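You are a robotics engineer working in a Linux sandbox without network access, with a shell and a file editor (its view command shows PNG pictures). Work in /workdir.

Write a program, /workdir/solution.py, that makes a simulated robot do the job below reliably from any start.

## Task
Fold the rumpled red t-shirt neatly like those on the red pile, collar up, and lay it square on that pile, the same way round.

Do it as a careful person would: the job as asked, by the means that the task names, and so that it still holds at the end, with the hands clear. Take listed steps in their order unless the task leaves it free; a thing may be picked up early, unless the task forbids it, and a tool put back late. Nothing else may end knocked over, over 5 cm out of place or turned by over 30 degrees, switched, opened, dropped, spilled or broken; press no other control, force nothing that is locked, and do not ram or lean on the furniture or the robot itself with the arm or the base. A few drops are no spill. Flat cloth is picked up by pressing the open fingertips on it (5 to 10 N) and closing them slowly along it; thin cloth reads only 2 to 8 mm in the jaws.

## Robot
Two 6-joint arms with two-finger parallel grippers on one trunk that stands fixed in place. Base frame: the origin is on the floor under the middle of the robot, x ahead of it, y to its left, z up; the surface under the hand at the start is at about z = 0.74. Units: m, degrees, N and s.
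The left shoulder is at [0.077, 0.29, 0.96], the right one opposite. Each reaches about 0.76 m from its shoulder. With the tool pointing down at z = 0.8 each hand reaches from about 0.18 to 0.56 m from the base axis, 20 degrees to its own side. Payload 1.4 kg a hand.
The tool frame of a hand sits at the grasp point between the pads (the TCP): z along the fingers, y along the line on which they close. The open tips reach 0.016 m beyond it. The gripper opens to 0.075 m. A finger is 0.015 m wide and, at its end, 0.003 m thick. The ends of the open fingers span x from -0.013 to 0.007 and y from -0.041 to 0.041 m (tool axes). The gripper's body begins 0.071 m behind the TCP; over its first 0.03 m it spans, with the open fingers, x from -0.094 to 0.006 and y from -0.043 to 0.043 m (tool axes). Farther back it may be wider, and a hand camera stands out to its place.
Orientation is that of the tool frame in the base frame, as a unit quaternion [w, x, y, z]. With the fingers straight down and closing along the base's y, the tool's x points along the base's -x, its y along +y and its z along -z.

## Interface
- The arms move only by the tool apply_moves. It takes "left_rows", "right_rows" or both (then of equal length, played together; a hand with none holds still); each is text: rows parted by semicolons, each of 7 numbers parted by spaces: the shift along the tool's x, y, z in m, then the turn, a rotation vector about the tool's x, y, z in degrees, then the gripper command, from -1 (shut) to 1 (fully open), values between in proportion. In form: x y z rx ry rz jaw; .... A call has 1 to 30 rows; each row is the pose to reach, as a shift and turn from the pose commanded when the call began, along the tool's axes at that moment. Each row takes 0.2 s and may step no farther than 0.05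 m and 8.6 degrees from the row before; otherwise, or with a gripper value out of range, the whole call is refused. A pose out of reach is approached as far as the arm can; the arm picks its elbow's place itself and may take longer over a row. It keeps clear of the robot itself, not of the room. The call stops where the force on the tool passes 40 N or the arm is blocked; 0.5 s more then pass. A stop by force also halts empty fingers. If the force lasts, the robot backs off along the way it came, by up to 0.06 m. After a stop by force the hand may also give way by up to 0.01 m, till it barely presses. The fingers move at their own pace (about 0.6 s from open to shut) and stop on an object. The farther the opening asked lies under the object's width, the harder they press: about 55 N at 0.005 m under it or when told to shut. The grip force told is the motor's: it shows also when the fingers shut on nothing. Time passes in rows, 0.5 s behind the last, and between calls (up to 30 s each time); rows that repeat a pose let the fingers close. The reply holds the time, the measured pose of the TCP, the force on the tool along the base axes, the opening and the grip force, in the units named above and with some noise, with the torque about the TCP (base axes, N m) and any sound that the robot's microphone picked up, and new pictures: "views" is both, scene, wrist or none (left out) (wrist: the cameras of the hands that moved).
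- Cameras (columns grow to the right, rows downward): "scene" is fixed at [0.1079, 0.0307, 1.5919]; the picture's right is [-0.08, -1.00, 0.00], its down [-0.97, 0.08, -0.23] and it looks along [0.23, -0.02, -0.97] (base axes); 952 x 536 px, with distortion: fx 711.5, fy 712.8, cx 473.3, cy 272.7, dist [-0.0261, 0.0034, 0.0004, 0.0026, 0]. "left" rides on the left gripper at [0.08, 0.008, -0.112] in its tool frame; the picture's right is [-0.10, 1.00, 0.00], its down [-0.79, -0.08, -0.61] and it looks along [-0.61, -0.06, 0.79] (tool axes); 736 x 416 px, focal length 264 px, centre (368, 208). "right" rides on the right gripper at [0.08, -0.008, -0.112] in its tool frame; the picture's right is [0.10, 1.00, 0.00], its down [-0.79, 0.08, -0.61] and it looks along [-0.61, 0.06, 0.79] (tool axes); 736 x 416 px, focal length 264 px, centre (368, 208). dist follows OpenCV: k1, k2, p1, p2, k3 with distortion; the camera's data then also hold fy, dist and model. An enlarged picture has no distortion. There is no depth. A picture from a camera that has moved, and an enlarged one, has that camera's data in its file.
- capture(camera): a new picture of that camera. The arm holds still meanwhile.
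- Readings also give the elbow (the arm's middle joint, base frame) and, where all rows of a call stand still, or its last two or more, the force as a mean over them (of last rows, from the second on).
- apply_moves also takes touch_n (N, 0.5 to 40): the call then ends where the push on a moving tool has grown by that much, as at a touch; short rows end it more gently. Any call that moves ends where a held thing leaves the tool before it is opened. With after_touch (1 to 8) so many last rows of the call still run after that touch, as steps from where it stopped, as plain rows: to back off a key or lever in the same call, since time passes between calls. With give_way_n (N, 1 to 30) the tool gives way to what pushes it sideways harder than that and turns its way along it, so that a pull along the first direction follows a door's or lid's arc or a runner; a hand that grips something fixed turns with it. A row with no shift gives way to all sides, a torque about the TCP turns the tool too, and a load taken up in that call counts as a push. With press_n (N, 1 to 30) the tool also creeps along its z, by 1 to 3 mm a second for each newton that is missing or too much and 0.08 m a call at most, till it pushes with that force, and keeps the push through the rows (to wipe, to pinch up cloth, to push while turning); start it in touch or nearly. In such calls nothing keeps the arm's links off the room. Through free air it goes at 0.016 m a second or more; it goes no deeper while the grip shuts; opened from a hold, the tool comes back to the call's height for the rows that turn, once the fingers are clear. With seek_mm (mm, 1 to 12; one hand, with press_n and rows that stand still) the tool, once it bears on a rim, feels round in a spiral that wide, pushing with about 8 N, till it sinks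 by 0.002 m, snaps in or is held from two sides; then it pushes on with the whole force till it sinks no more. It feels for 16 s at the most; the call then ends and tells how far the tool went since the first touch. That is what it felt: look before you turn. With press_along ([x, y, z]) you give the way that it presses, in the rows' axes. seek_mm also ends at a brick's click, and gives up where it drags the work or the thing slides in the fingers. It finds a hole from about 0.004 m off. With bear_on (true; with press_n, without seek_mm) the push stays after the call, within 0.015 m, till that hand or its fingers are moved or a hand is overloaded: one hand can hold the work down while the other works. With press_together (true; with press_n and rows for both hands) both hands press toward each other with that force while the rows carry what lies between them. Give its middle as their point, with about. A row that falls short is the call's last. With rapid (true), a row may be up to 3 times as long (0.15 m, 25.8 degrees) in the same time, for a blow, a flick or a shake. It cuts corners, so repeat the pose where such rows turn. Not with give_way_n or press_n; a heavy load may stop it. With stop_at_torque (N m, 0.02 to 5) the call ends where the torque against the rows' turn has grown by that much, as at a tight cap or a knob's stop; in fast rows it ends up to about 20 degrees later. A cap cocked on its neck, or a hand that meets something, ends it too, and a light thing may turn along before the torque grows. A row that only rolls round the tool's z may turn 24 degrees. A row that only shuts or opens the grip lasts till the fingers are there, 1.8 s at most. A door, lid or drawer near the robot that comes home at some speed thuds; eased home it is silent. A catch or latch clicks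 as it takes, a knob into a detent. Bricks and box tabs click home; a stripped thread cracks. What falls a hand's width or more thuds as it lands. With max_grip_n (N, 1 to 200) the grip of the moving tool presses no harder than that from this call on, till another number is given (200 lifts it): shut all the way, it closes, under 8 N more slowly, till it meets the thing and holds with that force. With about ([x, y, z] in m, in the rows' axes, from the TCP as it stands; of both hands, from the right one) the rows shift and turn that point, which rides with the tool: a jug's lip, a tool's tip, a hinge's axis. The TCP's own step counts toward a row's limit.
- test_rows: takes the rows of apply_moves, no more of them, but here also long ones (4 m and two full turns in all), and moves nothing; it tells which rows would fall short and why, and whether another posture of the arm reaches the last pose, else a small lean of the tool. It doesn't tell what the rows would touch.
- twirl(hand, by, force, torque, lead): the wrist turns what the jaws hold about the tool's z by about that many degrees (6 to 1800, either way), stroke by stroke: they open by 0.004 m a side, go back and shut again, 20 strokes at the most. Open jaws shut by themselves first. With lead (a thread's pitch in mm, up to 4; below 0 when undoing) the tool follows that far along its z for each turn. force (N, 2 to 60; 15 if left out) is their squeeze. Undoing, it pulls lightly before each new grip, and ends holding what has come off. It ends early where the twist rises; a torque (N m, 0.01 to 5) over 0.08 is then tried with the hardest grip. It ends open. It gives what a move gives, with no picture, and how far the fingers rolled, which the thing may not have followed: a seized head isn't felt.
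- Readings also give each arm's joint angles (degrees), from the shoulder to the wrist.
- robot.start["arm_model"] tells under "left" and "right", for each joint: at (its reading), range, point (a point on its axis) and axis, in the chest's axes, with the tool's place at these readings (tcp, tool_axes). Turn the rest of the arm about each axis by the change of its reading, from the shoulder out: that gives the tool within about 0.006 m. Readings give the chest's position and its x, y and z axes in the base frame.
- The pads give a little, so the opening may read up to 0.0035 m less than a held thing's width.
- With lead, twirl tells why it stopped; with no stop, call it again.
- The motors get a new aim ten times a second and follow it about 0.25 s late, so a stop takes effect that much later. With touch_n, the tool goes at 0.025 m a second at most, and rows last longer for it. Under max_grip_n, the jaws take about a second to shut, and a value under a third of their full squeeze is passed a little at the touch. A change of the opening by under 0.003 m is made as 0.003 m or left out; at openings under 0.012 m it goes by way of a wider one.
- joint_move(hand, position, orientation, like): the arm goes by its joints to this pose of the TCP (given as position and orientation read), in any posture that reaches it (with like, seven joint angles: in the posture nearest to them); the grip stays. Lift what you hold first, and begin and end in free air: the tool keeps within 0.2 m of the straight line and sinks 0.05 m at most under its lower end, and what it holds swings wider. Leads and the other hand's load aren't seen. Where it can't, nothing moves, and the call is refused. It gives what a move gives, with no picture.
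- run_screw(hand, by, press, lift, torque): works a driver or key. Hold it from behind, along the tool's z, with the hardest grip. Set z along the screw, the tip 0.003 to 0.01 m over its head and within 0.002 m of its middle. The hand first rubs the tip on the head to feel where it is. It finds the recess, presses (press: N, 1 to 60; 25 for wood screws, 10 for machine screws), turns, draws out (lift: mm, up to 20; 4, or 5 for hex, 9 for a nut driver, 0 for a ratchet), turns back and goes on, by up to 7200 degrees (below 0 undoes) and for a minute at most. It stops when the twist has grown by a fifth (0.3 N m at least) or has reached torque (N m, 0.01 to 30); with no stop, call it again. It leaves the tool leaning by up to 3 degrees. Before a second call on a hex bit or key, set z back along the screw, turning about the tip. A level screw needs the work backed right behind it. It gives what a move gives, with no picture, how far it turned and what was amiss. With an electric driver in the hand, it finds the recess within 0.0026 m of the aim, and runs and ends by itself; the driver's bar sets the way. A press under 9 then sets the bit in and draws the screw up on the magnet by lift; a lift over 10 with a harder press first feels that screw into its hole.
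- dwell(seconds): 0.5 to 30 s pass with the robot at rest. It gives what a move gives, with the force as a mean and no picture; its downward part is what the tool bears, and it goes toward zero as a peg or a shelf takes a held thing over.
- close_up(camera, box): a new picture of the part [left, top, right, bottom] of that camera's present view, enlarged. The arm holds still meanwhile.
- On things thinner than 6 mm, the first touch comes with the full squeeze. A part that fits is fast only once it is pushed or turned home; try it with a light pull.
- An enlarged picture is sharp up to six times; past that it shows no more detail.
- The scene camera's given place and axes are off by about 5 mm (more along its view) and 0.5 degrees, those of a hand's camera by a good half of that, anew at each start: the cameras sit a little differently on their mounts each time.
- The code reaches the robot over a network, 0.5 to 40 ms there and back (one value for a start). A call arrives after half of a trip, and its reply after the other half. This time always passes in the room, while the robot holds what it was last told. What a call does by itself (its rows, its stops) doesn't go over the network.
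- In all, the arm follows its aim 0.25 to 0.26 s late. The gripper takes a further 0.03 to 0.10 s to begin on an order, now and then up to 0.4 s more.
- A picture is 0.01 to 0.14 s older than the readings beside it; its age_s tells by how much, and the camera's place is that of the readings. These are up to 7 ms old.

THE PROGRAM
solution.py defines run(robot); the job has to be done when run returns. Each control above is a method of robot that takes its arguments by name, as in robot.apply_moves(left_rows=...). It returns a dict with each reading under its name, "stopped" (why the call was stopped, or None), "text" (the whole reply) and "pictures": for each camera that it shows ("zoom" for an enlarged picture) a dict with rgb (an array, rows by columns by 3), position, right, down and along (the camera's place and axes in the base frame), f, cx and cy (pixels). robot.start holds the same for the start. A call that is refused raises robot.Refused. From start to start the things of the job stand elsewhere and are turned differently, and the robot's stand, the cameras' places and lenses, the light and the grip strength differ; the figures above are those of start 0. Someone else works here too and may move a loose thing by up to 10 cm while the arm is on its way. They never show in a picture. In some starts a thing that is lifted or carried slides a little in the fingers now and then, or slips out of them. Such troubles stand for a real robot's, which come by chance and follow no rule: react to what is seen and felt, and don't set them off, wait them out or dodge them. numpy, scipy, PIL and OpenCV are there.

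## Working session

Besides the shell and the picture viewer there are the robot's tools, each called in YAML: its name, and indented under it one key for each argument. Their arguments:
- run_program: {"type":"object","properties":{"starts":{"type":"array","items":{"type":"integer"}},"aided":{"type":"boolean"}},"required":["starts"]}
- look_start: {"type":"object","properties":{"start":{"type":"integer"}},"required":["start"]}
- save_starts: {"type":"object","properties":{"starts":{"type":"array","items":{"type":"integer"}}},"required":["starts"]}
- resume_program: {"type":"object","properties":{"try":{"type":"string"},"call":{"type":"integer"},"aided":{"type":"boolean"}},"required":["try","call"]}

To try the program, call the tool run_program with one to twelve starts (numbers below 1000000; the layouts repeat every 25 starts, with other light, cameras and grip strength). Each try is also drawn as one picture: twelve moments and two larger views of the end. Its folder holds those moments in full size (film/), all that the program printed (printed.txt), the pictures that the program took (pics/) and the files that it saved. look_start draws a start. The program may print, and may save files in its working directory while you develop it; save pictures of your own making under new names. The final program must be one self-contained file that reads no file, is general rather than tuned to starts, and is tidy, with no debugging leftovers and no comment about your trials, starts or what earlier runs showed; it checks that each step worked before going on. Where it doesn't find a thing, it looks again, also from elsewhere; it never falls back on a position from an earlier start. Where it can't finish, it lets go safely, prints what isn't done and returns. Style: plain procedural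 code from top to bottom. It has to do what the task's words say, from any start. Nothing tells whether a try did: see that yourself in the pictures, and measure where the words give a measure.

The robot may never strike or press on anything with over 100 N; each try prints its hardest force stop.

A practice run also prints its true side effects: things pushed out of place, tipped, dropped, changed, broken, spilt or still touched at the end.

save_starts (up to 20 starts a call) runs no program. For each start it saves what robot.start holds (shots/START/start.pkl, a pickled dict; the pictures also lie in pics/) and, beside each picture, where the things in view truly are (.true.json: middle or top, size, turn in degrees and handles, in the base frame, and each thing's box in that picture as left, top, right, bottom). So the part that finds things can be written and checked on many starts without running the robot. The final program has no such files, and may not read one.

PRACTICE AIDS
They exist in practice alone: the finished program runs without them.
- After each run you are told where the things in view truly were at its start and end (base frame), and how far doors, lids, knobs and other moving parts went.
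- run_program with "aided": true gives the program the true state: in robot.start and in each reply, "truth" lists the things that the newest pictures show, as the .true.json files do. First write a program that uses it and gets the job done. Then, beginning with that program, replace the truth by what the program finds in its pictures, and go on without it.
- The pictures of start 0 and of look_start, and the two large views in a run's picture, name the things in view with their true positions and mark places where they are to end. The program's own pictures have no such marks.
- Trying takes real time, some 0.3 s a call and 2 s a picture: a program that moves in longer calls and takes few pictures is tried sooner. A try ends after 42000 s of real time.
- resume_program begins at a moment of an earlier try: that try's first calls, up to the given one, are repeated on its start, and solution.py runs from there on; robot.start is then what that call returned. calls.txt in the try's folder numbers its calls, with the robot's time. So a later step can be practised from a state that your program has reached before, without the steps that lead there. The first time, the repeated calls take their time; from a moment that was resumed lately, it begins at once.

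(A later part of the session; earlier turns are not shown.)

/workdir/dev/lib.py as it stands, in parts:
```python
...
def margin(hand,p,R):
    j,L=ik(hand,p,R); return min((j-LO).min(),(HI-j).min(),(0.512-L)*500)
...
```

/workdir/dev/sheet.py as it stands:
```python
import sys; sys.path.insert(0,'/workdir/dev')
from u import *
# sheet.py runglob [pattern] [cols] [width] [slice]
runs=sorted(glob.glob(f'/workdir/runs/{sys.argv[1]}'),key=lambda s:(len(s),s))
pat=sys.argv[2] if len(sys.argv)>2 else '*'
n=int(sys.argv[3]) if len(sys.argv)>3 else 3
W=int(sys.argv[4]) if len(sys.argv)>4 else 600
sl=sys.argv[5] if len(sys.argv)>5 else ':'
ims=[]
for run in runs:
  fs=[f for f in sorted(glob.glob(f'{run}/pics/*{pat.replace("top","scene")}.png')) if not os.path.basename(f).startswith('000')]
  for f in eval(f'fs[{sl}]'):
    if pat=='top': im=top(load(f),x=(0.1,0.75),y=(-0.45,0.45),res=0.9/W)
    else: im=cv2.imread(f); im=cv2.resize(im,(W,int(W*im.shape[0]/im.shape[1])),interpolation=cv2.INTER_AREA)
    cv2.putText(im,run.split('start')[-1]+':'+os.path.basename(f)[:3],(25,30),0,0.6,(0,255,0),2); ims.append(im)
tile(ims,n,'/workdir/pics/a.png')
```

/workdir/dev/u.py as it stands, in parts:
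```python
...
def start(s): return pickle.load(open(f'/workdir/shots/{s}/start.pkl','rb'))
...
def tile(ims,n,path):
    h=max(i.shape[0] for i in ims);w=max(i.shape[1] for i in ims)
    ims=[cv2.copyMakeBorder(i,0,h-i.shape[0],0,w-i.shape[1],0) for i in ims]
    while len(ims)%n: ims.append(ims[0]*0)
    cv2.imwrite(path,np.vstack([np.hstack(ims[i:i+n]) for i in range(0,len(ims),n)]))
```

```bash
cd /workdir; cat > dev/motion.py <<'E'
import numpy as np, time, os, re, builtins
from scipy.spatial.transform import Rotation

HANDS = ("left", "right")
SIDE = {"left": 1, "right": -1}
BASE = {"left": np.array([0.06, 0.3, 0.96]), "right": np.array([0.06, -0.3, 0.96])}
JOINT_LOW = np.array([-148, -88, 20, -88, 2, -118])
JOINT_HIGH = np.array([173, 118, 175, 88, 178, 118])
TIP = 0.017
TABLE = 0.74
state = {}

def print(*a):
    with open('log.txt','a') as f: builtins.print(*a,file=f)
def which(): return int(re.search(r'start(\d+)',os.getcwd()).group(1))

def unit(v):
    v = np.asarray(v, float)
    return v / (np.linalg.norm(v, axis=-1, keepdims=True) + 1e-12)

def way(angle):
    return np.stack([np.cos(np.radians(angle)), np.sin(np.radians(angle))], -1)

def heading(v):
    v = np.asarray(v)
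    return np.degrees(np.arctan2(v[..., 1], v[..., 0]))

def wrap(angle, period=360):
    return (angle + period / 2) % period - period / 2

def tool_axes(poses):
    """A pose is: fingertip x, y, z, yaw, lean toward x, lean toward y, opening."""
    a = np.radians(np.atleast_2d(poses)[:, 3:6])
    zero = np.zeros(len(a))
    turn = Rotation.from_rotvec(np.c_[a[:, 2], -a[:, 1], zero]) * Rotation.from_rotvec(np.c_[zero, zero, a[:, 0]])
    return turn.as_matrix() * [-1, 1, -1]

def arm_shape(hand, poses):
    """Room left in the joints (as a length), and balls that cover hand and arm."""
    poses = np.atleast_2d(poses)
    axes, tip, up = tool_axes(poses), poses[:, :3], np.array([0, 0, 1.0])
    wrist = tip - axes @ [0.044, 0, 0.1665 + TIP]
    out = unit((wrist - BASE[hand]) * [1, 1, 0])
    across = np.cross(up, out)
    pitch = np.arctan2((axes[:, :, 2] * out).sum(1), axes[:, 2, 2]) % (2 * np.pi)
    link = out * np.sin(pitch)[:, None] + up * np.cos(pitch)[:, None]
    motor = np.cross(link, across)
    shoulder, knuckle = BASE[hand] + 0.02 * out, wrist - 0.0738 * link
    span = np.linalg.norm(knuckle - shoulder, axis=1)
    bend = np.arccos(np.clip((span**2 - 0.264**2 - 0.2522**2) / (2 * 0.264 * 0.2522), -1, 1))
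    raised = np.arctan2(((knuckle - shoulder) * out).sum(1), knuckle[:, 2] - shoulder[:, 2])
    raised -= np.arctan2(0.2522 * np.sin(bend), 0.264 + 0.2522 * np.cos(bend))
    elbow = shoulder + 0.264 * (out * np.sin(raised)[:, None] + up * np.cos(raised)[:, None])
    roll = np.arctan2(-(axes[:, :, 1] * motor).sum(1), -(axes[:, :, 0] * motor).sum(1))
    joints = np.degrees(np.c_[-SIDE[hand] * np.arctan2(out[:, 1], out[:, 0]), raised, bend + 0.24,
                              pitch - raised - bend - 0.24, np.arccos((axes[:, :, 2] * across).sum(1)), roll])
    slack = np.minimum(np.minimum(joints - JOINT_LOW, JOINT_HIGH - joints).min(1) / 500, 0.512 - span)
    balls = [tip + axes @ p for p in ([0, 0, -0.015], [-0.02, 0, -0.06], [-0.044, 0, -0.105], [0.08, 0, -0.133])]
    balls += [wrist, wrist + 0.062 * motor] + [knuckle + k * (elbow - knuckle) for k in (0, 0.33, 0.66, 1)]
    balls += [(elbow + shoulder) / 2]
    return slack, np.stack(balls, 1)

RADII = np.array([0.015, 0.035, 0.06, 0.025, 0.04, 0.04, 0.05, 0.045, 0.055, 0.065, 0.05])

def clearance(hand, poses):
    """How far each pose is from a joint's end, the wall, the table and the robot's own body."""
    slack, balls = arm_shape(hand, poses)
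    normal, offset = state["wall"]
    wall = offset - balls[..., :2] @ normal - RADII - 0.015
    plate = np.linalg.norm(np.maximum(np.abs(balls) - [0.163, 0.42, 0.85], 0), axis=-1) - RADII
    table = balls[:, 2:, 2] - TABLE - RADII[2:] * 0.8
    post = balls[:, :6] - BASE[hand]
    post[..., 2] = np.maximum(post[..., 2] - 0.2, 0)
    post = np.linalg.norm(post, axis=-1) - RADII[:6] - 0.055
    return np.minimum(slack, np.concatenate([wall, plate, table, post], 1).min(1))

def arms_apart(left, right):
    a, b = arm_shape("left", left)[1], arm_shape("right", right)[1]
    return (np.linalg.norm(a[:, :, None] - b[:, None], axis=-1) - RADII - RADII[:, None]).min((1, 2))

LEANS = np.arange(-60, 96, 5.0)

def leaned(hand, poses, level=False, want=0.012):
    """The poses with the least further lean that makes them reachable, and their clearance."""
    poses = np.atleast_2d(np.asarray(poses, float))
    toward = way(poses[:, 3]) if level else unit(poses[:, :2] - BASE[hand][:2])
    tries = np.repeat(poses[:, None], len(LEANS), 1)
    tries[..., 4:6] += LEANS[:, None] * toward[:, None]
    room = clearance(hand, tries.reshape(-1, 7)).reshape(len(poses), -1)
    best = np.argmax(np.minimum(room, want) - np.abs(LEANS) * 2e-5, 1)
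    every = np.arange(len(poses))
    return tries[every, best], room[every, best]

def measured(hand):
    reply = state["reply"]
    axes = Rotation.from_quat(np.roll(reply[hand + "_orientation"], -1)).as_matrix()
    lean = unit(axes[:2, 2]) * np.degrees(np.arccos(np.clip(-axes[2, 2], -1, 1)))
    pose = np.r_[reply[hand + "_position"] + TIP * axes[:, 2], 0, lean, reply[hand + "_width"]]
    rest = tool_axes(pose)[0].T @ axes
    pose[3] = -heading(rest[:, 0])
    return pose

def log(tag=''):
    r=state['reply']; s=f"[{time.time()-state['t0']:.0f}] t={r['time_s']} {tag} "
    for h in HANDS:
        if h[0] not in tag: continue
        p=measured(h)
        s+=f"| {p[:3].round(3)} {p[3:6].round()} e={((p-state[h])[:3]*1000).round()} F={r[h+'_contact_force']} w={r[h+'_width']} "
    extra=[l for l in r['text'].split('\n') if l and not l.startswith(('time_s','left_','right_','chest','left joints','right joints'))]
    print(s, extra or '')

def play(paths):
    for first in range(0, len(next(iter(paths.values()))), 30):
        rows = {}
        for hand, path in paths.items():
            part = np.vstack([state[hand], path[first:first + 30]])
            axes = tool_axes(part)
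            tcp = part[:, :3] - TIP * axes[:, :, 2]
            turn = np.degrees(Rotation.from_matrix(axes[0].T @ axes).as_rotvec())
            table = np.c_[(tcp - tcp[0]) @ axes[0], turn, np.clip(part[:, 6] / 0.0375 - 1, -1, 1)]
            rows[hand + "_rows"] = ";".join(" ".join(f"{v:.5f}" for v in row) for row in table[1:])
            state[hand] = part[-1]
        reply = state["reply"] = state["robot"].apply_moves(**rows)
        log(''.join(h[0] for h in paths))
        if reply["stopped"] or "out of reach" in reply["text"]:
            for hand in paths:
                state[hand][:6] = measured(hand)[:6]
            snap()
            raise SystemExit

def move(*legs):
    """Each leg maps hands to their next poses, and may give the least number of "rows"."""
    hands = [hand for hand in HANDS if any(hand in leg for leg in legs)]
    paths = {hand: [state[hand]] for hand in hands}
    for leg in legs:
        steps = {hand: np.asarray(leg.get(hand, paths[hand][-1])) - paths[hand][-1] for hand in hands}
        count = max(max(np.linalg.norm(s[:3]) / leg.get("step", 0.044), np.linalg.norm(s[3:6]) / 8) for s in steps.values())
        count = max(leg.get("rows", 1), int(np.ceil(count)))
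        for hand in hands:
            line = paths[hand][-1] + np.outer(np.arange(1, count + 1) / count, steps[hand])
            line, room = leaned(hand, line, want=0.004)
            if room.min()<0: print('  !! tight',hand,line[room.argmin()].round(3),room.min().round(3))
            paths[hand] += list(line)
    steps = [np.diff(paths[hand], axis=0) for hand in hands]
    parts = np.ceil(np.max([np.linalg.norm(s[:, 3:6], axis=1) for s in steps], 0) / 8.4 + 1e-6).astype(int)
    times = np.concatenate([k + np.arange(1, n + 1) / n for k, n in enumerate(parts)])
    paths={hand: np.stack([np.interp(times, np.arange(len(path)), c) for c in np.array(path).T], 1) for hand, path in paths.items()}
    gap=arms_apart(*[paths.get(h,np.tile(state[h],(len(times),1))) for h in HANDS]).min()
    if gap<0.01: print('  !! arms',gap.round(3))
    play(paths)

def aloft(hand, xy, height, yaw, width=0.0, level=False):
    return leaned(hand, [*xy, TABLE + height, yaw, 0, 0, width], level)[0][0]

def shifted(pose, by=(0, 0, 0), width=None):
    return np.r_[pose[:3] + by, pose[3:6], pose[6] if width is None else width]

PARK = {"left": np.array([0.2, 0.56, 0.98, 30, 0, 0, 0.04]), "right": np.array([0.27, -0.4, 1.03, -20, 30, -10, 0.04])}

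def init(robot, wall=((1, 0), 0.665)):
    state.update(robot=robot, reply=robot.start, t0=time.time(), wall=(np.array(wall[0],float), wall[1]))
    if 'left_position' not in state['reply']: state['reply']=robot.dwell(seconds=0.5)
    for h in HANDS:
        state[h]=measured(h)
        if state['reply'][h+'_grasp_force']>5: state[h][6]=0

def snap(c='scene'):
    r=state['robot'].capture(camera=c)
    for t in r.get('truth',[]):
        if t['name']=='red t-shirt' and c=='scene':
            print('   truth',{k:t[k] for k in ('own_corners','neck','lies_open','top_z','size') if k in t})
            return np.array(t['own_corners'])[:,:2],np.array(t['neck'])[:2],np.array(t['centre'])[:2]

def touch(goals, before=(), force=9):
    """Brings the open fingertips down at the goals till they press on what lies there."""
    move(*before, *[{h: shifted(p, (0, 0, dz)) for h, p in goals.items()} for dz in (0.055, 0.013, -0.002)])
    for _ in range(5):
        push = {h: state["reply"][h + "_contact_force"][2] for h in goals}
        lag = {h: measured(h)[2] - state[h][2] for h in goals}
        short = [h for h in goals if push[h] + 1500 * lag[h] < force]
        if not short:
            break
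        move({h: shifted(state[h], (0, 0, -0.003)) for h in short})

def shut(hands):
    ends = {h: shifted(state[h], [*(-0.002 * way(state[h][3])), -0.001], 0) for h in hands}
    move(ends, ends, {h: shifted(p, (0, 0, 0.002)) for h, p in ends.items()})

def pinch(goals, before=()):
    touch(goals, before); shut(goals)

def up(*hs, dz=0.044, width=None): return {h: shifted(state[h], (0, 0, dz), width) for h in hs or HANDS}

def release(hands, after=(), width=0.035):
    move(up(*hands, dz=0.003, width=width), up(*hands, dz=0.006, width=width), up(*hands, dz=0.05, width=width), *after)

def pair(x, z, d, y, yl, yr, dx=0, dz=0, level=False, **k):
    return dict(left=aloft('left', [x+dx, y+d/2], z+dz, yl, 0, level), right=aloft('right', [x, y-d/2], z, yr, 0, level), **k)
E
cat > dev/dry.py <<'E'
import sys,os,json; sys.path.insert(0,'/workdir/dev'); sys.path.insert(0,'/workdir')
s=sys.argv[1] if len(sys.argv)>1 else '0'
os.makedirs('/tmp/dry_start'+s,exist_ok=True); os.chdir('/tmp/dry_start'+s); open('log.txt','w')
import numpy as np, motion as M
from scipy.spatial.transform import Rotation as Rot
import solution
class Robot:
    def __init__(s):
        s.P={h:[M.PARK[h][:3]-M.TIP*M.tool_axes(M.PARK[h])[0][:,2],M.tool_axes(M.PARK[h])[0]] for h in M.HANDS}; s.t=0; s.k=0; s.start=s.rep()
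    def rep(s):
        T=getattr(solution,'DRY',[[[0.542,0.241],[0.53,-0.034],[0.271,-0.106],[0.26,0.339],[0.341,0.121],[0.38,0.11]]]); T=T[min(s.k,len(T)-1)]
        r=dict(time_s=round(s.t,1),stopped=None,text='',pictures=dict(left=0,right=0,scene=0,zoom=0),truth=[dict(name='red t-shirt',own_corners=T[:4],neck=T[4],centre=T[5])])
        for h in M.HANDS:
            q=Rot.from_matrix(s.P[h][1]).as_quat()
            r.update({h+'_position':list(s.P[h][0]),h+'_orientation':[q[3],*q[:3]],h+'_width':0.003,h+'_grasp_force':0,h+'_contact_force':[0,0,12]})
        return r
    def apply_moves(s,**k):
        for h in M.HANDS:
            if h+'_rows' in k:
                p,R=s.P[h]; rows=[np.array(x.split(),float) for x in k[h+'_rows'].split(';')]
                for v in rows:
                    new=[p+R@v[:3],R@Rot.from_rotvec(np.radians(v[3:6])).as_matrix()]
                    assert np.linalg.norm(new[0]-s.P[h][0])<0.05 and np.degrees(Rot.from_matrix(new[1].T@s.P[h][1]).magnitude())<8.6
                    s.P[h]=new
        s.t+=0.2*len(rows)+0.5; return s.rep()
    def capture(s,**k):
        r=s.rep(); s.k+=k['camera']=='scene'; return r
    close_up=capture
r=Robot(); solution.run(r); print('dry time',round(r.t,1)); os.system("grep '!!' log.txt" if len(sys.argv)<3 else "cat log.txt")
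E
cat > solution.py <<'E'
import sys; sys.path.insert(0,'/workdir/dev')
from motion import *
from motion import print
DRY=[[[0.29,-0.205],[0.295,-0.135],[0.426,-0.046],[0.252,0.055],[0.386,0.046],[0.35,-0.05]],
[[0.344,-0.121],[0.418,-0.14],[0.606,-0.03],[0.214,0.2],[0.466,0.179],[0.4,0.02]],
[[0.6,0.241],[0.6,-0.034],[0.33,-0.106],[0.3,0.339],[0.40,0.11],[0.42,0.11]]]
def run(robot):
    init(robot); v=which()//25%4
    hem=np.array([0.297,-0.046])
    pinch(dict(right=aloft('right',hem,0,55,0.03,True)),[dict(left=aloft('left',[0.27,0.3],0.15,0,0.03),right=aloft('right',hem,0.15,55,0.03))])
    move(dict(right=aloft('right',hem-[0,0.02],0.088,55)),dict(right=aloft('right',[0.30,-0.24],0.103,15)))
    c,n,m=snap()
    cuff=c[3]+[0.025,-0.028]
    pinch(dict(left=aloft('left',cuff,0,0,0.03,True)))
    d=0.38; k=(0.0,-10,10)
    move(up('left',dz=0.088),pair(0.42,0.35,0.35,*k),pair(0.595,0.40,d,*k,dz=0.04),pair(0.55,0.32,d,*k,dz=0.04),pair(0.37,0.125,d,*k,dz=0.02),pair(0.27,0.04,d,*k,dx=-0.02,dz=-0.02))
    release(HANDS,[dict(left=aloft('left',[0.25,0.4],0.15,[30,-30][v%2],0.035),right=aloft('right',[0.3,-0.33],0.17,30,0.035))]); c,n,m=snap()
    pr=c[2]+0.033*unit(m-c[2]); pl=c[3]+0.033*unit(m-c[3]); pl[0]=max(pl[0],0.235)
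    yl=[25,-60][v%2]; yr=[45,75][v//2]
    pinch(dict(right=aloft('right',pr,0,yr,0.035,True),left=aloft('left',pl,0,yl,0.035,True)))
    rot=wrap(90-heading(pl-pr)); d=0.425; k=(0.11,max(yl+rot,-100),yr+rot); print(rot,np.linalg.norm(pl-pr))
    move(up(),pair(0.45,0.25,d-0.03,*k,dx=-0.06),pair(0.57,0.40,d,*k),pair(0.61,0.38,d,*k,rows=2),pair(0.60,0.31,d,*k),pair(0.40,0.095,d,*k),pair(0.31,0.015,d-0.01,*k))
    release(HANDS,[dict(left=aloft('left',[0.25,0.42],0.15,-60,0.035),right=aloft('right',[0.3,-0.33],0.17,30,0.035))]); c,n,m=snap()
    xy=n-[0.004,0]
    touch(dict(left=aloft('left',xy,0.002,-90,0.045,True)),force=6)
    z=measured('left')[2]
    for dz in (0.0035,0.002,0.0005):
        p=shifted(state['left'],width=0.045); p[2]=z+dz
        move(dict(left=shifted(p,(0,0,0.008)),rows=1 if dz>0.003 else 3),dict(left=p,rows=2),dict(left=shifted(p,(0,0.002,0),0)),dict(left=shifted(p,(0,0.004,0),0),rows=2))
        if state['reply']['left_width']>0.001: break
    x,y=xy
    move(dict(left=aloft('left',[x-0.03,y],0.05,-90)),dict(left=aloft('left',[x-0.10,y],0.08,-90)),dict(left=aloft('left',[x-0.16,y],0.055,-90)),dict(left=aloft('left',[max(x-0.2,0.2),y],0.015,-90)))
    release(['left'],[dict(left=aloft('left',[0.26,0.15],0.15,-60,0.035)),PARK],0.025); snap()
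E
for s in 0 25 50 75; do python3 dev/dry.py $s; done
```

```text
dry time 44.5
dry time 44.5
dry time 45.2
dry time 45.2
```

```bash
cd /workdir; python3 - <<'E'
import sys; sys.path.insert(0,'dev')
import lib, motion as M, numpy as np, time
rng=np.random.default_rng(0); bad=0
for i in range(2000):
    h=M.HANDS[i%2]; p=np.r_[rng.uniform([0.2,-0.5,0.75],[0.7,0.5,1.2]),rng.uniform(-120,120),rng.uniform(-50,50,2),0]
    R=M.tool_axes(p)[0]; a=lib.margin(h,p[:3]-M.TIP*R[:,2],R)/500; b=M.arm_shape(h,p)[0][0]
    bad+=abs(a-b)>1e-3
print(bad)
M.state['wall']=(np.array([1.,0]),0.665)
t=time.time(); print(M.aloft('left',[0.6,0.2],0,0,0,True),M.aloft('left',[0.2,0.1],0.015,-90),M.aloft('left',[0.61,0.3],0.38,-90),time.time()-t)
E
```

```text
0
[ 0.6   0.2   0.74  0.   35.    0.    0.  ] [  0.2          0.1          0.755      -90.         -25.8058055
  36.86543642   0.        ] [  0.61   0.3    1.12 -90.    45.     0.     0.  ] 0.0011475086212158203
```

run_program:
  starts: [0,25,50,75]
  aided: true

```text
start 0: the program ran to its end; ended at 50 s after 21 calls; force stops 0; side effects: none; picture: runs/015_start0/film.png
truly, at the start (base frame, m): red t-shirt middle [0.372, 0.009, 0.762], its own corners (two of the hem, then the upper outer ends) [[0.334, -0.031, 0.743], [0.374, 0.016, 0.742], [0.426, -0.036, 0.741], [0.289, 0.1, 0.741]], the middle of its top edge [0.402, 0.059, 0.742], 22% lying open; folded red t-shirt middle [0.333, -0.297, 0.771], turned -89.0 degrees; folded red t-shirt middle [0.344, -0.304, 0.75], turned -91.0 degrees
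truly, at the end (base frame, m): red t-shirt middle [0.398, 0.092, 0.746], its own corners (two of the hem, then the upper outer ends) [[0.597, 0.2, 0.742], [0.571, -0.085, 0.742], [0.327, -0.102, 0.742], [0.317, 0.33, 0.752]], the middle of its top edge [0.401, 0.122, 0.746], 68% lying open; folded red t-shirt middle [0.333, -0.297, 0.771], turned -89.0 degrees; folded red t-shirt middle [0.344, -0.304, 0.75], turned -91.0 degrees; bolt pack middle [0.23, -0.547, 0.748], turned -83.0 degrees; fuse pack middle [0.305, -0.547, 0.748], turned -95.0 degrees; balancer pack middle [0.385, -0.547, 0.749], turned -86.0 degrees; flat card box inner wall middle [0.31, -0.657, 0.741], turned to -0.0 degrees (shut 90.0, open 0.0); flat card box wall top middle [0.31, -0.688, 0.741], turned to -0.0 degrees (shut 90.0, open 0.0); flat card box front wall middle [0.31, -0.719, 0.741], turned to -0.0 degrees (shut 90.0, open 0.0)
truly, parts that move: flat card box inner wall turns from 90 (shut) to 0 (open) degrees: -0 at the start, -0 to -0 on the way, -0 at the end; flat card box wall top turns from 90 (shut) to 0 (open) degrees: -0 at the start, -0 to -0 on the way, -0 at the end; flat card box front wall turns from 90 (shut) to 0 (open) degrees: -0 at the start, -0 to -0 on the way, -0 at the end

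start 25: the program ran to its end; ended at 44 s after 19 calls; force stops 0; side effects: none; picture: runs/015_start25/film.png
truly, at the start (base frame, m): red t-shirt middle [0.372, 0.009, 0.762], its own corners (two of the hem, then the upper outer ends) [[0.334, -0.031, 0.743], [0.374, 0.016, 0.742], [0.426, -0.036, 0.741], [0.289, 0.1, 0.741]], the middle of its top edge [0.402, 0.059, 0.742], 22% lying open; folded red t-shirt middle [0.333, -0.297, 0.771], turned -89.0 degrees; folded red t-shirt middle [0.344, -0.304, 0.75], turned -91.0 degrees
truly, at the end (base frame, m): red t-shirt middle [0.384, 0.095, 0.747], its own corners (two of the hem, then the upper outer ends) [[0.591, 0.206, 0.742], [0.58, -0.075, 0.742], [0.346, -0.087, 0.763], [0.308, 0.344, 0.758]], the middle of its top edge [0.224, 0.112, 0.744], 78% lying open; folded red t-shirt middle [0.333, -0.297, 0.771], turned -89.0 degrees; folded red t-shirt middle [0.344, -0.304, 0.75], turned -91.0 degrees; fuse pack middle [0.305, -0.547, 0.748], turned -95.0 degrees; balancer pack middle [0.385, -0.547, 0.749], turned -86.0 degrees; flat card box inner wall middle [0.31, -0.657, 0.741], turned to -0.0 degrees (shut 90.0, open 0.0); flat card box wall top middle [0.31, -0.688, 0.741], turned to -0.0 degrees (shut 90.0, open 0.0); flat card box front wall middle [0.31, -0.719, 0.741], turned to -0.0 degrees (shut 90.0, open 0.0)
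truly, parts that move: flat card box inner wall turns from 90 (shut) to 0 (open) degrees: -0 at the start, -0 to -0 on the way, -0 at the end; flat card box wall top turns from 90 (shut) to 0 (open) degrees: -0 at the start, -0 to -0 on the way, -0 at the end; flat card box front wall turns from 90 (shut) to 0 (open) degrees: -0 at the start, -0 to -0 on the way, -0 at the end

start 50: the program ran to its end; ended at 46 s after 20 calls; force stops 0; side effects: none; picture: runs/015_start50/film.png
truly, at the start (base frame, m): red t-shirt middle [0.372, 0.009, 0.762], its own corners (two of the hem, then the upper outer ends) [[0.334, -0.031, 0.743], [0.374, 0.016, 0.742], [0.426, -0.036, 0.741], [0.289, 0.1, 0.741]], the middle of its top edge [0.402, 0.059, 0.742], 22% lying open; folded red t-shirt middle [0.333, -0.297, 0.771], turned -89.0 degrees; folded red t-shirt middle [0.344, -0.304, 0.75], turned -91.0 degrees
truly, at the end (base frame, m): red t-shirt middle [0.341, 0.333, 0.762], its own corners (two of the hem, then the upper outer ends) [[0.406, 0.376, 0.745], [0.284, 0.358, 0.761], [0.494, 0.304, 0.747], [0.236, 0.398, 0.755]], the middle of its top edge [0.302, 0.385, 0.779], 25% lying open; folded red t-shirt middle [0.333, -0.297, 0.771], turned -89.0 degrees; folded red t-shirt middle [0.344, -0.304, 0.75], turned -91.0 degrees; bolt pack middle [0.23, -0.547, 0.748], turned -83.0 degrees; fuse pack middle [0.305, -0.547, 0.748], turned -95.0 degrees; balancer pack middle [0.385, -0.547, 0.749], turned -86.0 degrees; flat card box inner wall middle [0.31, -0.657, 0.741], turned to -0.0 degrees (shut 90.0, open 0.0); flat card box wall top middle [0.31, -0.688, 0.741], turned to -0.0 degrees (shut 90.0, open 0.0); flat card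 box front wall middle [0.31, -0.719, 0.741], turned to -0.0 degrees (shut 90.0, open 0.0)
truly, parts that move: flat card box inner wall turns from 90 (shut) to 0 (open) degrees: -0 at the start, -0 to -0 on the way, -0 at the end; flat card box wall top turns from 90 (shut) to 0 (open) degrees: -0 at the start, -0 to -0 on the way, -0 at the end; flat card box front wall turns from 90 (shut) to 0 (open) degrees: -0 at the start, -0 to -0 on the way, -0 at the end

start 75: the program ran to its end; ended at 44 s after 20 calls; force stops 0; side effects: none; picture: runs/015_start75/film.png
truly, at the start (base frame, m): red t-shirt middle [0.372, 0.009, 0.762], its own corners (two of the hem, then the upper outer ends) [[0.334, -0.031, 0.743], [0.374, 0.016, 0.742], [0.426, -0.036, 0.741], [0.289, 0.1, 0.741]], the middle of its top edge [0.402, 0.059, 0.742], 22% lying open; folded red t-shirt middle [0.333, -0.297, 0.771], turned -89.0 degrees; folded red t-shirt middle [0.344, -0.304, 0.75], turned -91.0 degrees
truly, at the end (base frame, m): red t-shirt middle [0.374, 0.31, 0.763], its own corners (two of the hem, then the upper outer ends) [[0.389, 0.351, 0.759], [0.369, 0.357, 0.741], [0.517, 0.304, 0.742], [0.236, 0.36, 0.756]], the middle of its top edge [0.298, 0.343, 0.773], 24% lying open; folded red t-shirt middle [0.333, -0.297, 0.771], turned -89.0 degrees; folded red t-shirt middle [0.344, -0.304, 0.75], turned -91.0 degrees; bolt pack middle [0.23, -0.547, 0.748], turned -83.0 degrees; fuse pack middle [0.305, -0.547, 0.748], turned -95.0 degrees; balancer pack middle [0.385, -0.547, 0.749], turned -86.0 degrees; flat card box inner wall middle [0.31, -0.657, 0.741], turned to -0.0 degrees (shut 90.0, open 0.0); flat card box wall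 top middle [0.31, -0.688, 0.741], turned to -0.0 degrees (shut 90.0, open 0.0); flat card box front wall middle [0.31, -0.719, 0.741], turned to -0.0 degrees (shut 90.0, open 0.0)
truly, parts that move: flat card box inner wall turns from 90 (shut) to 0 (open) degrees: -0 at the start, -0 to -0 on the way, -0 at the end; flat card box left front ear turns from 90 (shut) to 0 (open) degrees: -0 at the start, -0 to -0 on the way, -0 at the end; flat card box wall top turns from 90 (shut) to 0 (open) degrees: -0 at the start, -0 to -0 on the way, -0 at the end; flat card box front wall turns from 90 (shut) to 0 (open) degrees: -0 at the start, -0 to -0 on the way, -0 at the end
```

```bash
cd /workdir; d=$(ls -t runs | head -1 | cut -c1-3); for r in runs/${d}_*; do echo $r; grep -v truth $r/log.txt | tail -7 | cut -c1-200; done; python3 dev/sheet.py "${d}_*" top 3 520 1:
```

```text
runs/015_start0
[687] t=32.1 lr | [0.251 0.421 0.893] [-60.   0.   0.] e=[1. 1. 3.] F=[3.0, 2.2, 0.4] w=0.0352 | [ 0.3   -0.332  0.912] [30.  0. -0.] e=[ 0. -2.  2.] F=[-0.4, -0.6, -1.3] w=0.0348  
[697] t=34.7 l | [0.399 0.114 0.743] [-90.   0.   0.] e=[-0. -3.  3.] F=[0.4, -0.1, 2.2] w=0.0441  
[720] t=36.4 l | [0.398 0.121 0.746] [-90.  -0.   0.] e=[-1.  0. -0.] F=[2.3, -2.4, 0.3] w=0.0  
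[749] t=38.5 l | [0.398 0.125 0.744] [-90.  -0.   0.] e=[-1.  0. -1.] F=[1.9, -1.8, 0.0] w=0.0  
[791] t=41.2 l | [0.398 0.13  0.743] [-90.  -0.   0.] e=[-1.  1.  0.] F=[1.2, -1.8, 0.0] w=0.0  
[802] t=43.9 l | [0.2   0.117 0.755] [-90. -24.  32.] e=[ 0. -0. -0.] F=[-3.6, 3.7, 3.6] w=0.0  
[814] t=49.5 lr | [0.199 0.559 0.982] [30. -0.  0.] e=[-1. -1.  2.] F=[-1.8, -1.8, -1.2] w=0.041 | [ 0.27  -0.399  1.028] [-20.  30. -10.] e=[-0.  1. -2.] F=[1.1, -0.7, 0.9] w=0.0409  
runs/015_start25
-54.90197383572013 0.3910958782700955
[657] t=29.8 lr | [0.312 0.316 0.756] [-100.    1.   -1.] e=[ 2. -1.  1.] F=[2.7, 0.2, -1.8] w=0.0032 | [ 0.311 -0.094  0.754] [-10.  -0.   1.] e=[ 1.  3. -1.] F=[3.5, 2.5, -0.9] w=0.0016  
[682] t=32.3 lr | [0.249 0.42  0.89 ] [-60.   0.   0.] e=[-1.  0.  0.] F=[1.0, -0.2, -2.2] w=0.0352 | [ 0.3   -0.33   0.909] [30. -0. -0.] e=[-0. -0. -1.] F=[-3.0, 0.9, -2.8] w=0.0348  
[694] t=35.1 l | [0.418 0.116 0.742] [-90.   0.   0.] e=[1. 0. 2.] F=[-1.1, 0.6, 4.5] w=0.044  
[716] t=36.9 l | [0.417 0.12  0.745] [-90.  -0.   0.] e=[-0.  0.  0.] F=[3.6, -1.8, 0.3] w=0.0016  
[745] t=39.2 l | [0.219 0.116 0.755] [-90. -12.  15.] e=[ 2.  0. -0.] F=[-1.9, 3.7, 1.5] w=0.0016  
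[770] t=44.0 lr | [0.2   0.561 0.98 ] [30.  0.  0.] e=[0. 1. 0.] F=[-2.5, -5.1, -3.0] w=0.0392 | [ 0.269 -0.4    1.029] [-20.  30. -10.] e=[-1. -0. -1.] F=[2.5, -1.0, 3.6] w=0.0408  
runs/015_start50
[658] t=30.8 lr | [0.371 0.323 0.809] [-35.   0.   0.] e=[1. 2. 1.] F=[4.7, 0.1, -1.5] w=0.003 | [ 0.37  -0.1    0.808] [15. -0. -0.] e=[ 0.  1. -1.] F=[3.4, 2.0, 0.4] w=0.0  
[679] t=31.8 lr | [0.312 0.319 0.757] [-35.   0.   0.] e=[2. 2. 2.] F=[3.8, 0.8, -1.6] w=0.003 | [ 0.31  -0.097  0.754] [15. -0. -0.] e=[-0.  0. -1.] F=[1.7, -0.4, 0.5] w=0.0  
[701] t=34.3 lr | [0.25 0.42 0.89] [-60.   0.   0.] e=[-0.  0.  0.] F=[-1.3, -1.0, -2.2] w=0.035 | [ 0.299 -0.33   0.909] [30.  0.  0.] e=[-1.  0. -1.] F=[1.0, 0.4, -1.8] w=0.035  
[717] t=36.7 l | [0.497 0.38  0.744] [-90.   0.   0.] e=[1. 1. 4.] F=[5.6, 0.3, 4.8] w=0.0449  
[749] t=38.5 l | [0.496 0.383 0.748] [-90.  -0.   0.] e=[0. 0. 0.] F=[2.5, 0.1, 0.4] w=0.0073  
[794] t=40.6 l | [0.299 0.379 0.755] [-90.   1.   0.] e=[ 3. -0.  0.] F=[3.9, -0.9, 0.3] w=0.0073  
[822] t=46.1 lr | [0.199 0.562 0.98 ] [30.  0.  0.] e=[-1.  2.  0.] F=[-3.3, -4.1, -2.3] w=0.0413 | [ 0.27 -0.4   1.03] [-20.  30. -10.] e=[ 0. -0.  0.] F=[0.9, -0.4, 0.4] w=0.0409  
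runs/015_start75
[650] t=29.5 lr | [0.373 0.32  0.809] [-100.    1.    0.] e=[ 3. -1.  1.] F=[3.0, 0.8, -0.2] w=0.0031 | [ 0.371 -0.1    0.808] [12. -0. -0.] e=[ 1.  1. -1.] F=[6.0, 3.0, -1.1] w=0.0  
[670] t=30.5 lr | [0.311 0.315 0.756] [-100.    1.    0.] e=[ 1. -2.  1.] F=[2.4, 1.3, 0.7] w=0.0031 | [ 0.31  -0.096  0.756] [12. -0. -0.] e=[0. 1. 1.] F=[4.0, 3.1, -1.5] w=0.0  
[695] t=33.0 lr | [0.248 0.421 0.89 ] [-60.   0.   0.] e=[-2.  1. -0.] F=[2.4, 0.9, -1.8] w=0.0351 | [ 0.301 -0.331  0.907] [30. -0. -0.] e=[ 1. -1. -3.] F=[3.1, 0.6, -0.9] w=0.0349  
[712] t=35.4 l | [0.506 0.35  0.744] [-90.   0.   0.] e=[2. 2. 4.] F=[2.4, -1.4, 9.5] w=0.0452  
[747] t=37.1 l | [0.504 0.351 0.747] [-90.   0.   0.] e=[-0. -1. -1.] F=[-1.7, -0.4, 1.2] w=0.0038  
[784] t=39.2 l | [0.305 0.349 0.755] [-90.   1.   0.] e=[ 1.  1. -0.] F=[-0.2, 0.8, 1.9] w=0.0036  
[817] t=44.5 lr | [0.199 0.561 0.98 ] [30.  0.  0.] e=[-1.  1. -0.] F=[-1.4, -3.1, -1.9] w=0.0407 | [ 0.269 -0.402  1.03 ] [-20.  30. -10.] e=[-1. -2.  0.] F=[-0.4, 0.2, 0.4] w=0.041  
```

View /workdir/pics/a.png

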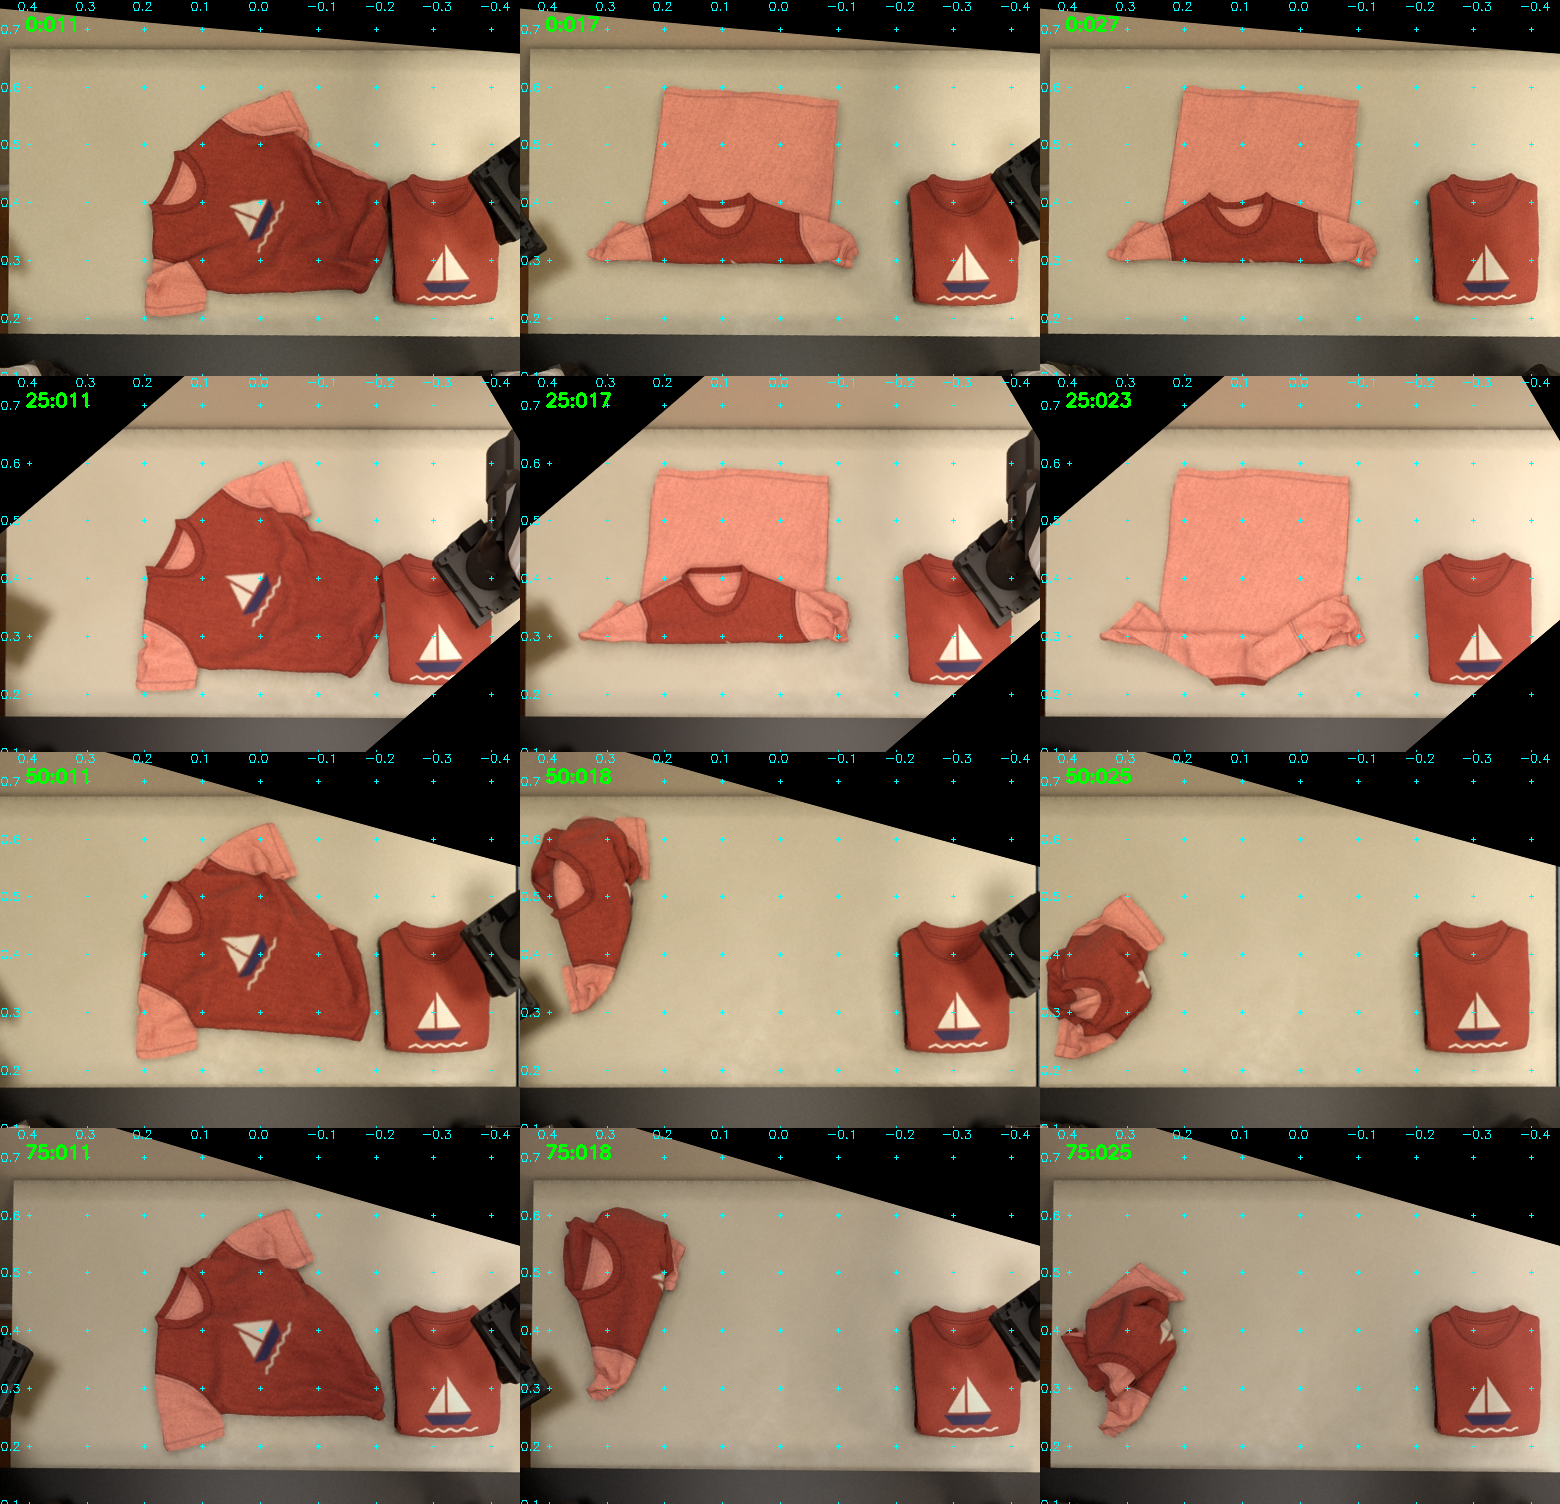

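```bash
cd /workdir; for r in runs/015_*; do echo $r; grep -v truth $r/log.txt | awk -F't=' '$2+0>19 && $2+0<31' | sed 's/| [^|]*|/|/' | cut -c1-200; done; cat runs/015_start25/calls.txt | tail -9;  cat runs/015_start0/calls.txt | tail -9
```

```text
runs/015_start0
[496] t=21.7 lr | [ 0.548 -0.021  0.745] [45. 14. 14.] e=[2. 0. 7.] F=[8.3, 3.7, 8.0] w=0.035  
[526] t=22.9 lr | [ 0.548 -0.02   0.745] [45. 15. 15.] e=[4. 3. 6.] F=[-6.8, -3.0, 4.5] w=0.003  
[665] t=29.4 lr | [ 0.312 -0.092  0.755] [-11.   0.   2.] e=[ 2.  5. -0.] F=[1.2, 2.3, 0.4] w=0.0029  
runs/015_start25
[455] t=19.1 lr | [ 0.3  -0.33  0.91] [30.  0. -0.] e=[ 0. -0. -0.] F=[5.9, -0.3, 0.7] w=0.0352  
[479] t=22.1 lr | [ 0.569 -0.029  0.745] [45. 18. 18.] e=[3. 2. 7.] F=[-1.7, -1.9, 10.1] w=0.0352  
[518] t=23.2 lr | [ 0.568 -0.028  0.745] [45. 19. 19.] e=[4. 4. 6.] F=[4.4, 2.0, 7.0] w=0.002  
[657] t=29.8 lr | [ 0.311 -0.094  0.754] [-10.  -0.   1.] e=[ 1.  3. -1.] F=[3.5, 2.5, -0.9] w=0.0016  
runs/015_start50
[470] t=19.9 lr | [ 0.299 -0.33   0.911] [30.  0.  0.] e=[-1.  0.  1.] F=[0.4, 0.0, -2.9] w=0.0347  
[493] t=23.1 lr | [ 0.591 -0.004  0.751] [76. 13. 50.] e=[ 5.  7. 13.] F=[-1.3, -0.9, 9.2] w=0.0347  
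[526] t=24.3 lr | [ 0.589 -0.005  0.749] [76. 13. 51.] e=[ 4.  8. 10.] F=[-10.1, -2.0, 6.3] w=0.0  
[658] t=30.8 lr | [ 0.37  -0.1    0.808] [15. -0. -0.] e=[ 0.  1. -1.] F=[3.4, 2.0, 0.4] w=0.0  
runs/015_start75
[478] t=21.9 lr | [ 0.585 -0.009  0.75 ] [76. 13. 51.] e=[ 2.  9. 12.] F=[-5.5, -2.7, 9.8] w=0.0349  
[512] t=23.0 lr | [ 0.584 -0.011  0.75 ] [76. 13. 51.] e=[ 2.  9. 11.] F=[-4.8, -1.1, 5.3] w=0.0  
[650] t=29.5 lr | [ 0.371 -0.1    0.808] [12. -0. -0.] e=[ 1.  1. -1.] F=[6.0, 3.0, -1.1] w=0.0  
[670] t=30.5 lr | [ 0.31  -0.096  0.756] [12. -0. -0.] e=[0. 1. 1.] F=[4.0, 3.1, -1.5] w=0.0  
11 23.2 s apply_moves
12 29.8 s apply_moves
13 32.3 s apply_moves
14 32.4 s capture
15 35.1 s apply_moves
16 36.9 s apply_moves
17 39.2 s apply_moves
18 44.0 s apply_moves
19 44.0 s capture
13 32.1 s apply_moves
14 32.1 s capture
15 34.7 s apply_moves
16 36.4 s apply_moves
17 38.5 s apply_moves
18 41.2 s apply_moves
19 43.9 s apply_moves
20 49.5 s apply_moves
21 49.5 s capture
```

```bash
cd /workdir; cat >> dev/motion.py <<'E'

def fold(h,src,dst,yaw,w=0.03,apex=0.42,end=0.018,pull=None,before=(),after=(),lean=0):
    src=np.array(src,float); dst=np.array(dst,float)
    for k in range(3):
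        pinch({h:aloft(h,src,0,yaw,w,True)},before); before=[up(h,dz=0.02,width=w)]
        if state['reply'][h+'_width']>0.0012: break
        src=src+0.008*unit(dst-src)
    legs=[]
    if pull is not None: src=np.array(pull,float); legs=[{h:aloft(h,src,0.025,yaw)}]
    L=np.linalg.norm(dst-src); u=unit(src-dst)
    def P(k,z,l):
        p=np.r_[src+(dst-src)*k,TABLE+z,yaw,u*l*lean,0]; return {h:leaned(h,p)[0][0],'step':0.035}
    move(*legs,P(0.4,apex*L,0.4),P(0.6,apex*L,0.6),P(1,end,1))
    release([h],after,0.022)
WAIT={'left':lambda y=0:aloft('left',[0.25,0.45],0.15,y,0.03),'right':lambda y=0:aloft('right',[0.3,-0.33],0.17,y,0.03)}
E
cat > solution.py <<'E'
import sys; sys.path.insert(0,'/workdir/dev')
from motion import *
from motion import print
def run(robot):
    init(robot)
    pinch(dict(left=aloft('left',[0.243,0.11],0,-90,0.035,True)),[dict(left=aloft('left',[0.33,0.3],0.17,-50,0.035))])
    move(dict(left=aloft('left',[0.22,0.095],0.04,-90)),dict(left=aloft('left',[0.195,0.09],0.015,-90)))
    release(['left'],[dict(left=aloft('left',[0.28,0.15],0.13,-60,0.03)),dict(left=WAIT['left'](),right=WAIT['right']())],0.025); c,n,m=snap()
    fold('left',c[3]-[0,0.015],[0.31,0.07],0,after=[dict(left=WAIT['left']())]); c,n,m=snap()
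    fold('right',c[2],[0.30,0.10],0,pull=[0.30,-0.125],after=[dict(right=WAIT['right']())]); snap()
E
python3 dev/dry.py
cat > dev/last.sh <<'E'
cd /workdir; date; d=$(ls runs | tail -1 | cut -c1-3); for r in runs/${d}_*; do echo $r; grep -v truth $r/log.txt | tail -${1:-20} | cut -c1-${5:-190}; done; python3 dev/sheet.py "${d}_*" top ${2:-3} ${3:-520} ${4:-1:}
E
```

```text
dry time 29.6
```

resume_program:
  try: "015_start25"
  call: 19
  aided: true

```text
start 25: the program ran to its end; ended at 78 s after 17 calls; force stops 0; side effects: none; picture: runs/016_start25/film.png
truly, at the start (base frame, m): red t-shirt middle [0.372, 0.009, 0.762], its own corners (two of the hem, then the upper outer ends) [[0.334, -0.031, 0.743], [0.374, 0.016, 0.742], [0.426, -0.036, 0.741], [0.289, 0.1, 0.741]], the middle of its top edge [0.402, 0.059, 0.742], 22% lying open; folded red t-shirt middle [0.333, -0.297, 0.771], turned -89.0 degrees; folded red t-shirt middle [0.344, -0.304, 0.75], turned -91.0 degrees
truly, at the end (base frame, m): red t-shirt middle [0.359, 0.073, 0.751], its own corners (two of the hem, then the upper outer ends) [[0.572, 0.198, 0.742], [0.512, -0.093, 0.742], [0.307, 0.099, 0.759], [0.312, 0.079, 0.754]], the middle of its top edge [0.174, 0.073, 0.742], 58% lying open; folded red t-shirt middle [0.333, -0.297, 0.771], turned -89.0 degrees; folded red t-shirt middle [0.344, -0.304, 0.75], turned -91.0 degrees; fuse pack middle [0.305, -0.547, 0.748], turned -95.0 degrees; balancer pack middle [0.385, -0.547, 0.749], turned -86.0 degrees; flat card box inner wall middle [0.31, -0.657, 0.741], turned to -0.0 degrees (shut 90.0, open 0.0); flat card box wall top middle [0.31, -0.688, 0.741], turned to -0.0 degrees (shut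 90.0, open 0.0); flat card box front wall middle [0.31, -0.719, 0.741], turned to -0.0 degrees (shut 90.0, open 0.0); flat card box left front ear middle [0.429, -0.72, 0.741], turned to -0.0 degrees (shut 90.0, open 0.0)
truly, parts that move: flat card box inner wall turns from 90 (shut) to 0 (open) degrees: -0 at the start, -0 to -0 on the way, -0 at the end; flat card box wall top turns from 90 (shut) to 0 (open) degrees: -0 at the start, -0 to -0 on the way, -0 at the end; flat card box front wall turns from 90 (shut) to 0 (open) degrees: -0 at the start, -0 to -0 on the way, -0 at the end; flat card box left front ear turns from 90 (shut) to 0 (open) degrees: -0 at the start, -0 to -0 on the way, -0 at the end
```

```bash
bash /workdir/dev/last.sh 20 3 600 1: 110
```

```text
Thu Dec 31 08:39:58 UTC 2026
runs/016_start25
[26] t=48.8 l | [0.242 0.108 0.741] [-90.   0.  -0.] e=[-1. -2.  3.] F=[0.6, -1.5, 1.3] w=0.0352  
[40] t=49.5 l | [0.242 0.108 0.74 ] [-90.  -0.  -0.] e=[-1. -2.  5.] F=[-2.6, 1.5, 10.3] w=0.0352  
[71] t=51.2 l | [0.242 0.112 0.74 ] [-90.  -0.   0.] e=[-1. -0.  4.] F=[-1.4, 0.2, 7.8] w=0.002  
[103] t=53.1 l | [0.199 0.088 0.757] [-90. -24.  37.] e=[ 4. -2.  2.] F=[-1.7, 4.7, 2.7] w=0.002  
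[126] t=58.0 lr | [0.25  0.448 0.89 ] [ 0.  0. -0.] e=[ 0. -2.  0.] F=[-2.2, -0.6, -0.5] w=0.0308 | [ 0.3   -0
[148] t=60.3 l | [0.252 0.314 0.741] [-0. -5. -0.] e=[-2. -3.  3.] F=[1.5, 1.0, 3.4] w=0.03  
[158] t=61.0 l | [0.252 0.315 0.74 ] [-0. -6. -0.] e=[-2. -2.  5.] F=[0.3, -0.9, 12.1] w=0.0296  
[176] t=62.2 l | [0.248 0.313 0.74 ] [ 0. -6. -1.] e=[-4. -4.  4.] F=[-0.5, -0.1, 8.4] w=0.0024  
[236] t=64.9 l | [0.309 0.069 0.761] [-0. -0. -0.] e=[-1. -1.  3.] F=[-4.4, 4.2, 2.0] w=0.0024  
[261] t=68.1 l | [0.248 0.45  0.891] [0. 0. 0.] e=[-2.  0.  1.] F=[-3.7, -3.2, -1.7] w=0.0304  
[276] t=70.5 r | [ 0.344 -0.078  0.743] [-0.  0.  1.] e=[2. 3. 5.] F=[-1.7, -0.5, 6.3] w=0.0296  
[296] t=71.6 r | [ 0.343 -0.077  0.743] [-0.  0.  1.] e=[3. 4. 4.] F=[3.6, 1.6, 4.0] w=0.0024  
[340] t=74.6 r | [0.301 0.102 0.762] [-0.  0.  0.] e=[1. 2. 4.] F=[-5.5, -8.4, 0.6] w=0.0024  
[372] t=78.1 r | [ 0.302 -0.33   0.911] [-0. -0. -0.] e=[ 2. -0.  1.] F=[-1.3, 0.1, -2.8] w=0.0304  
```

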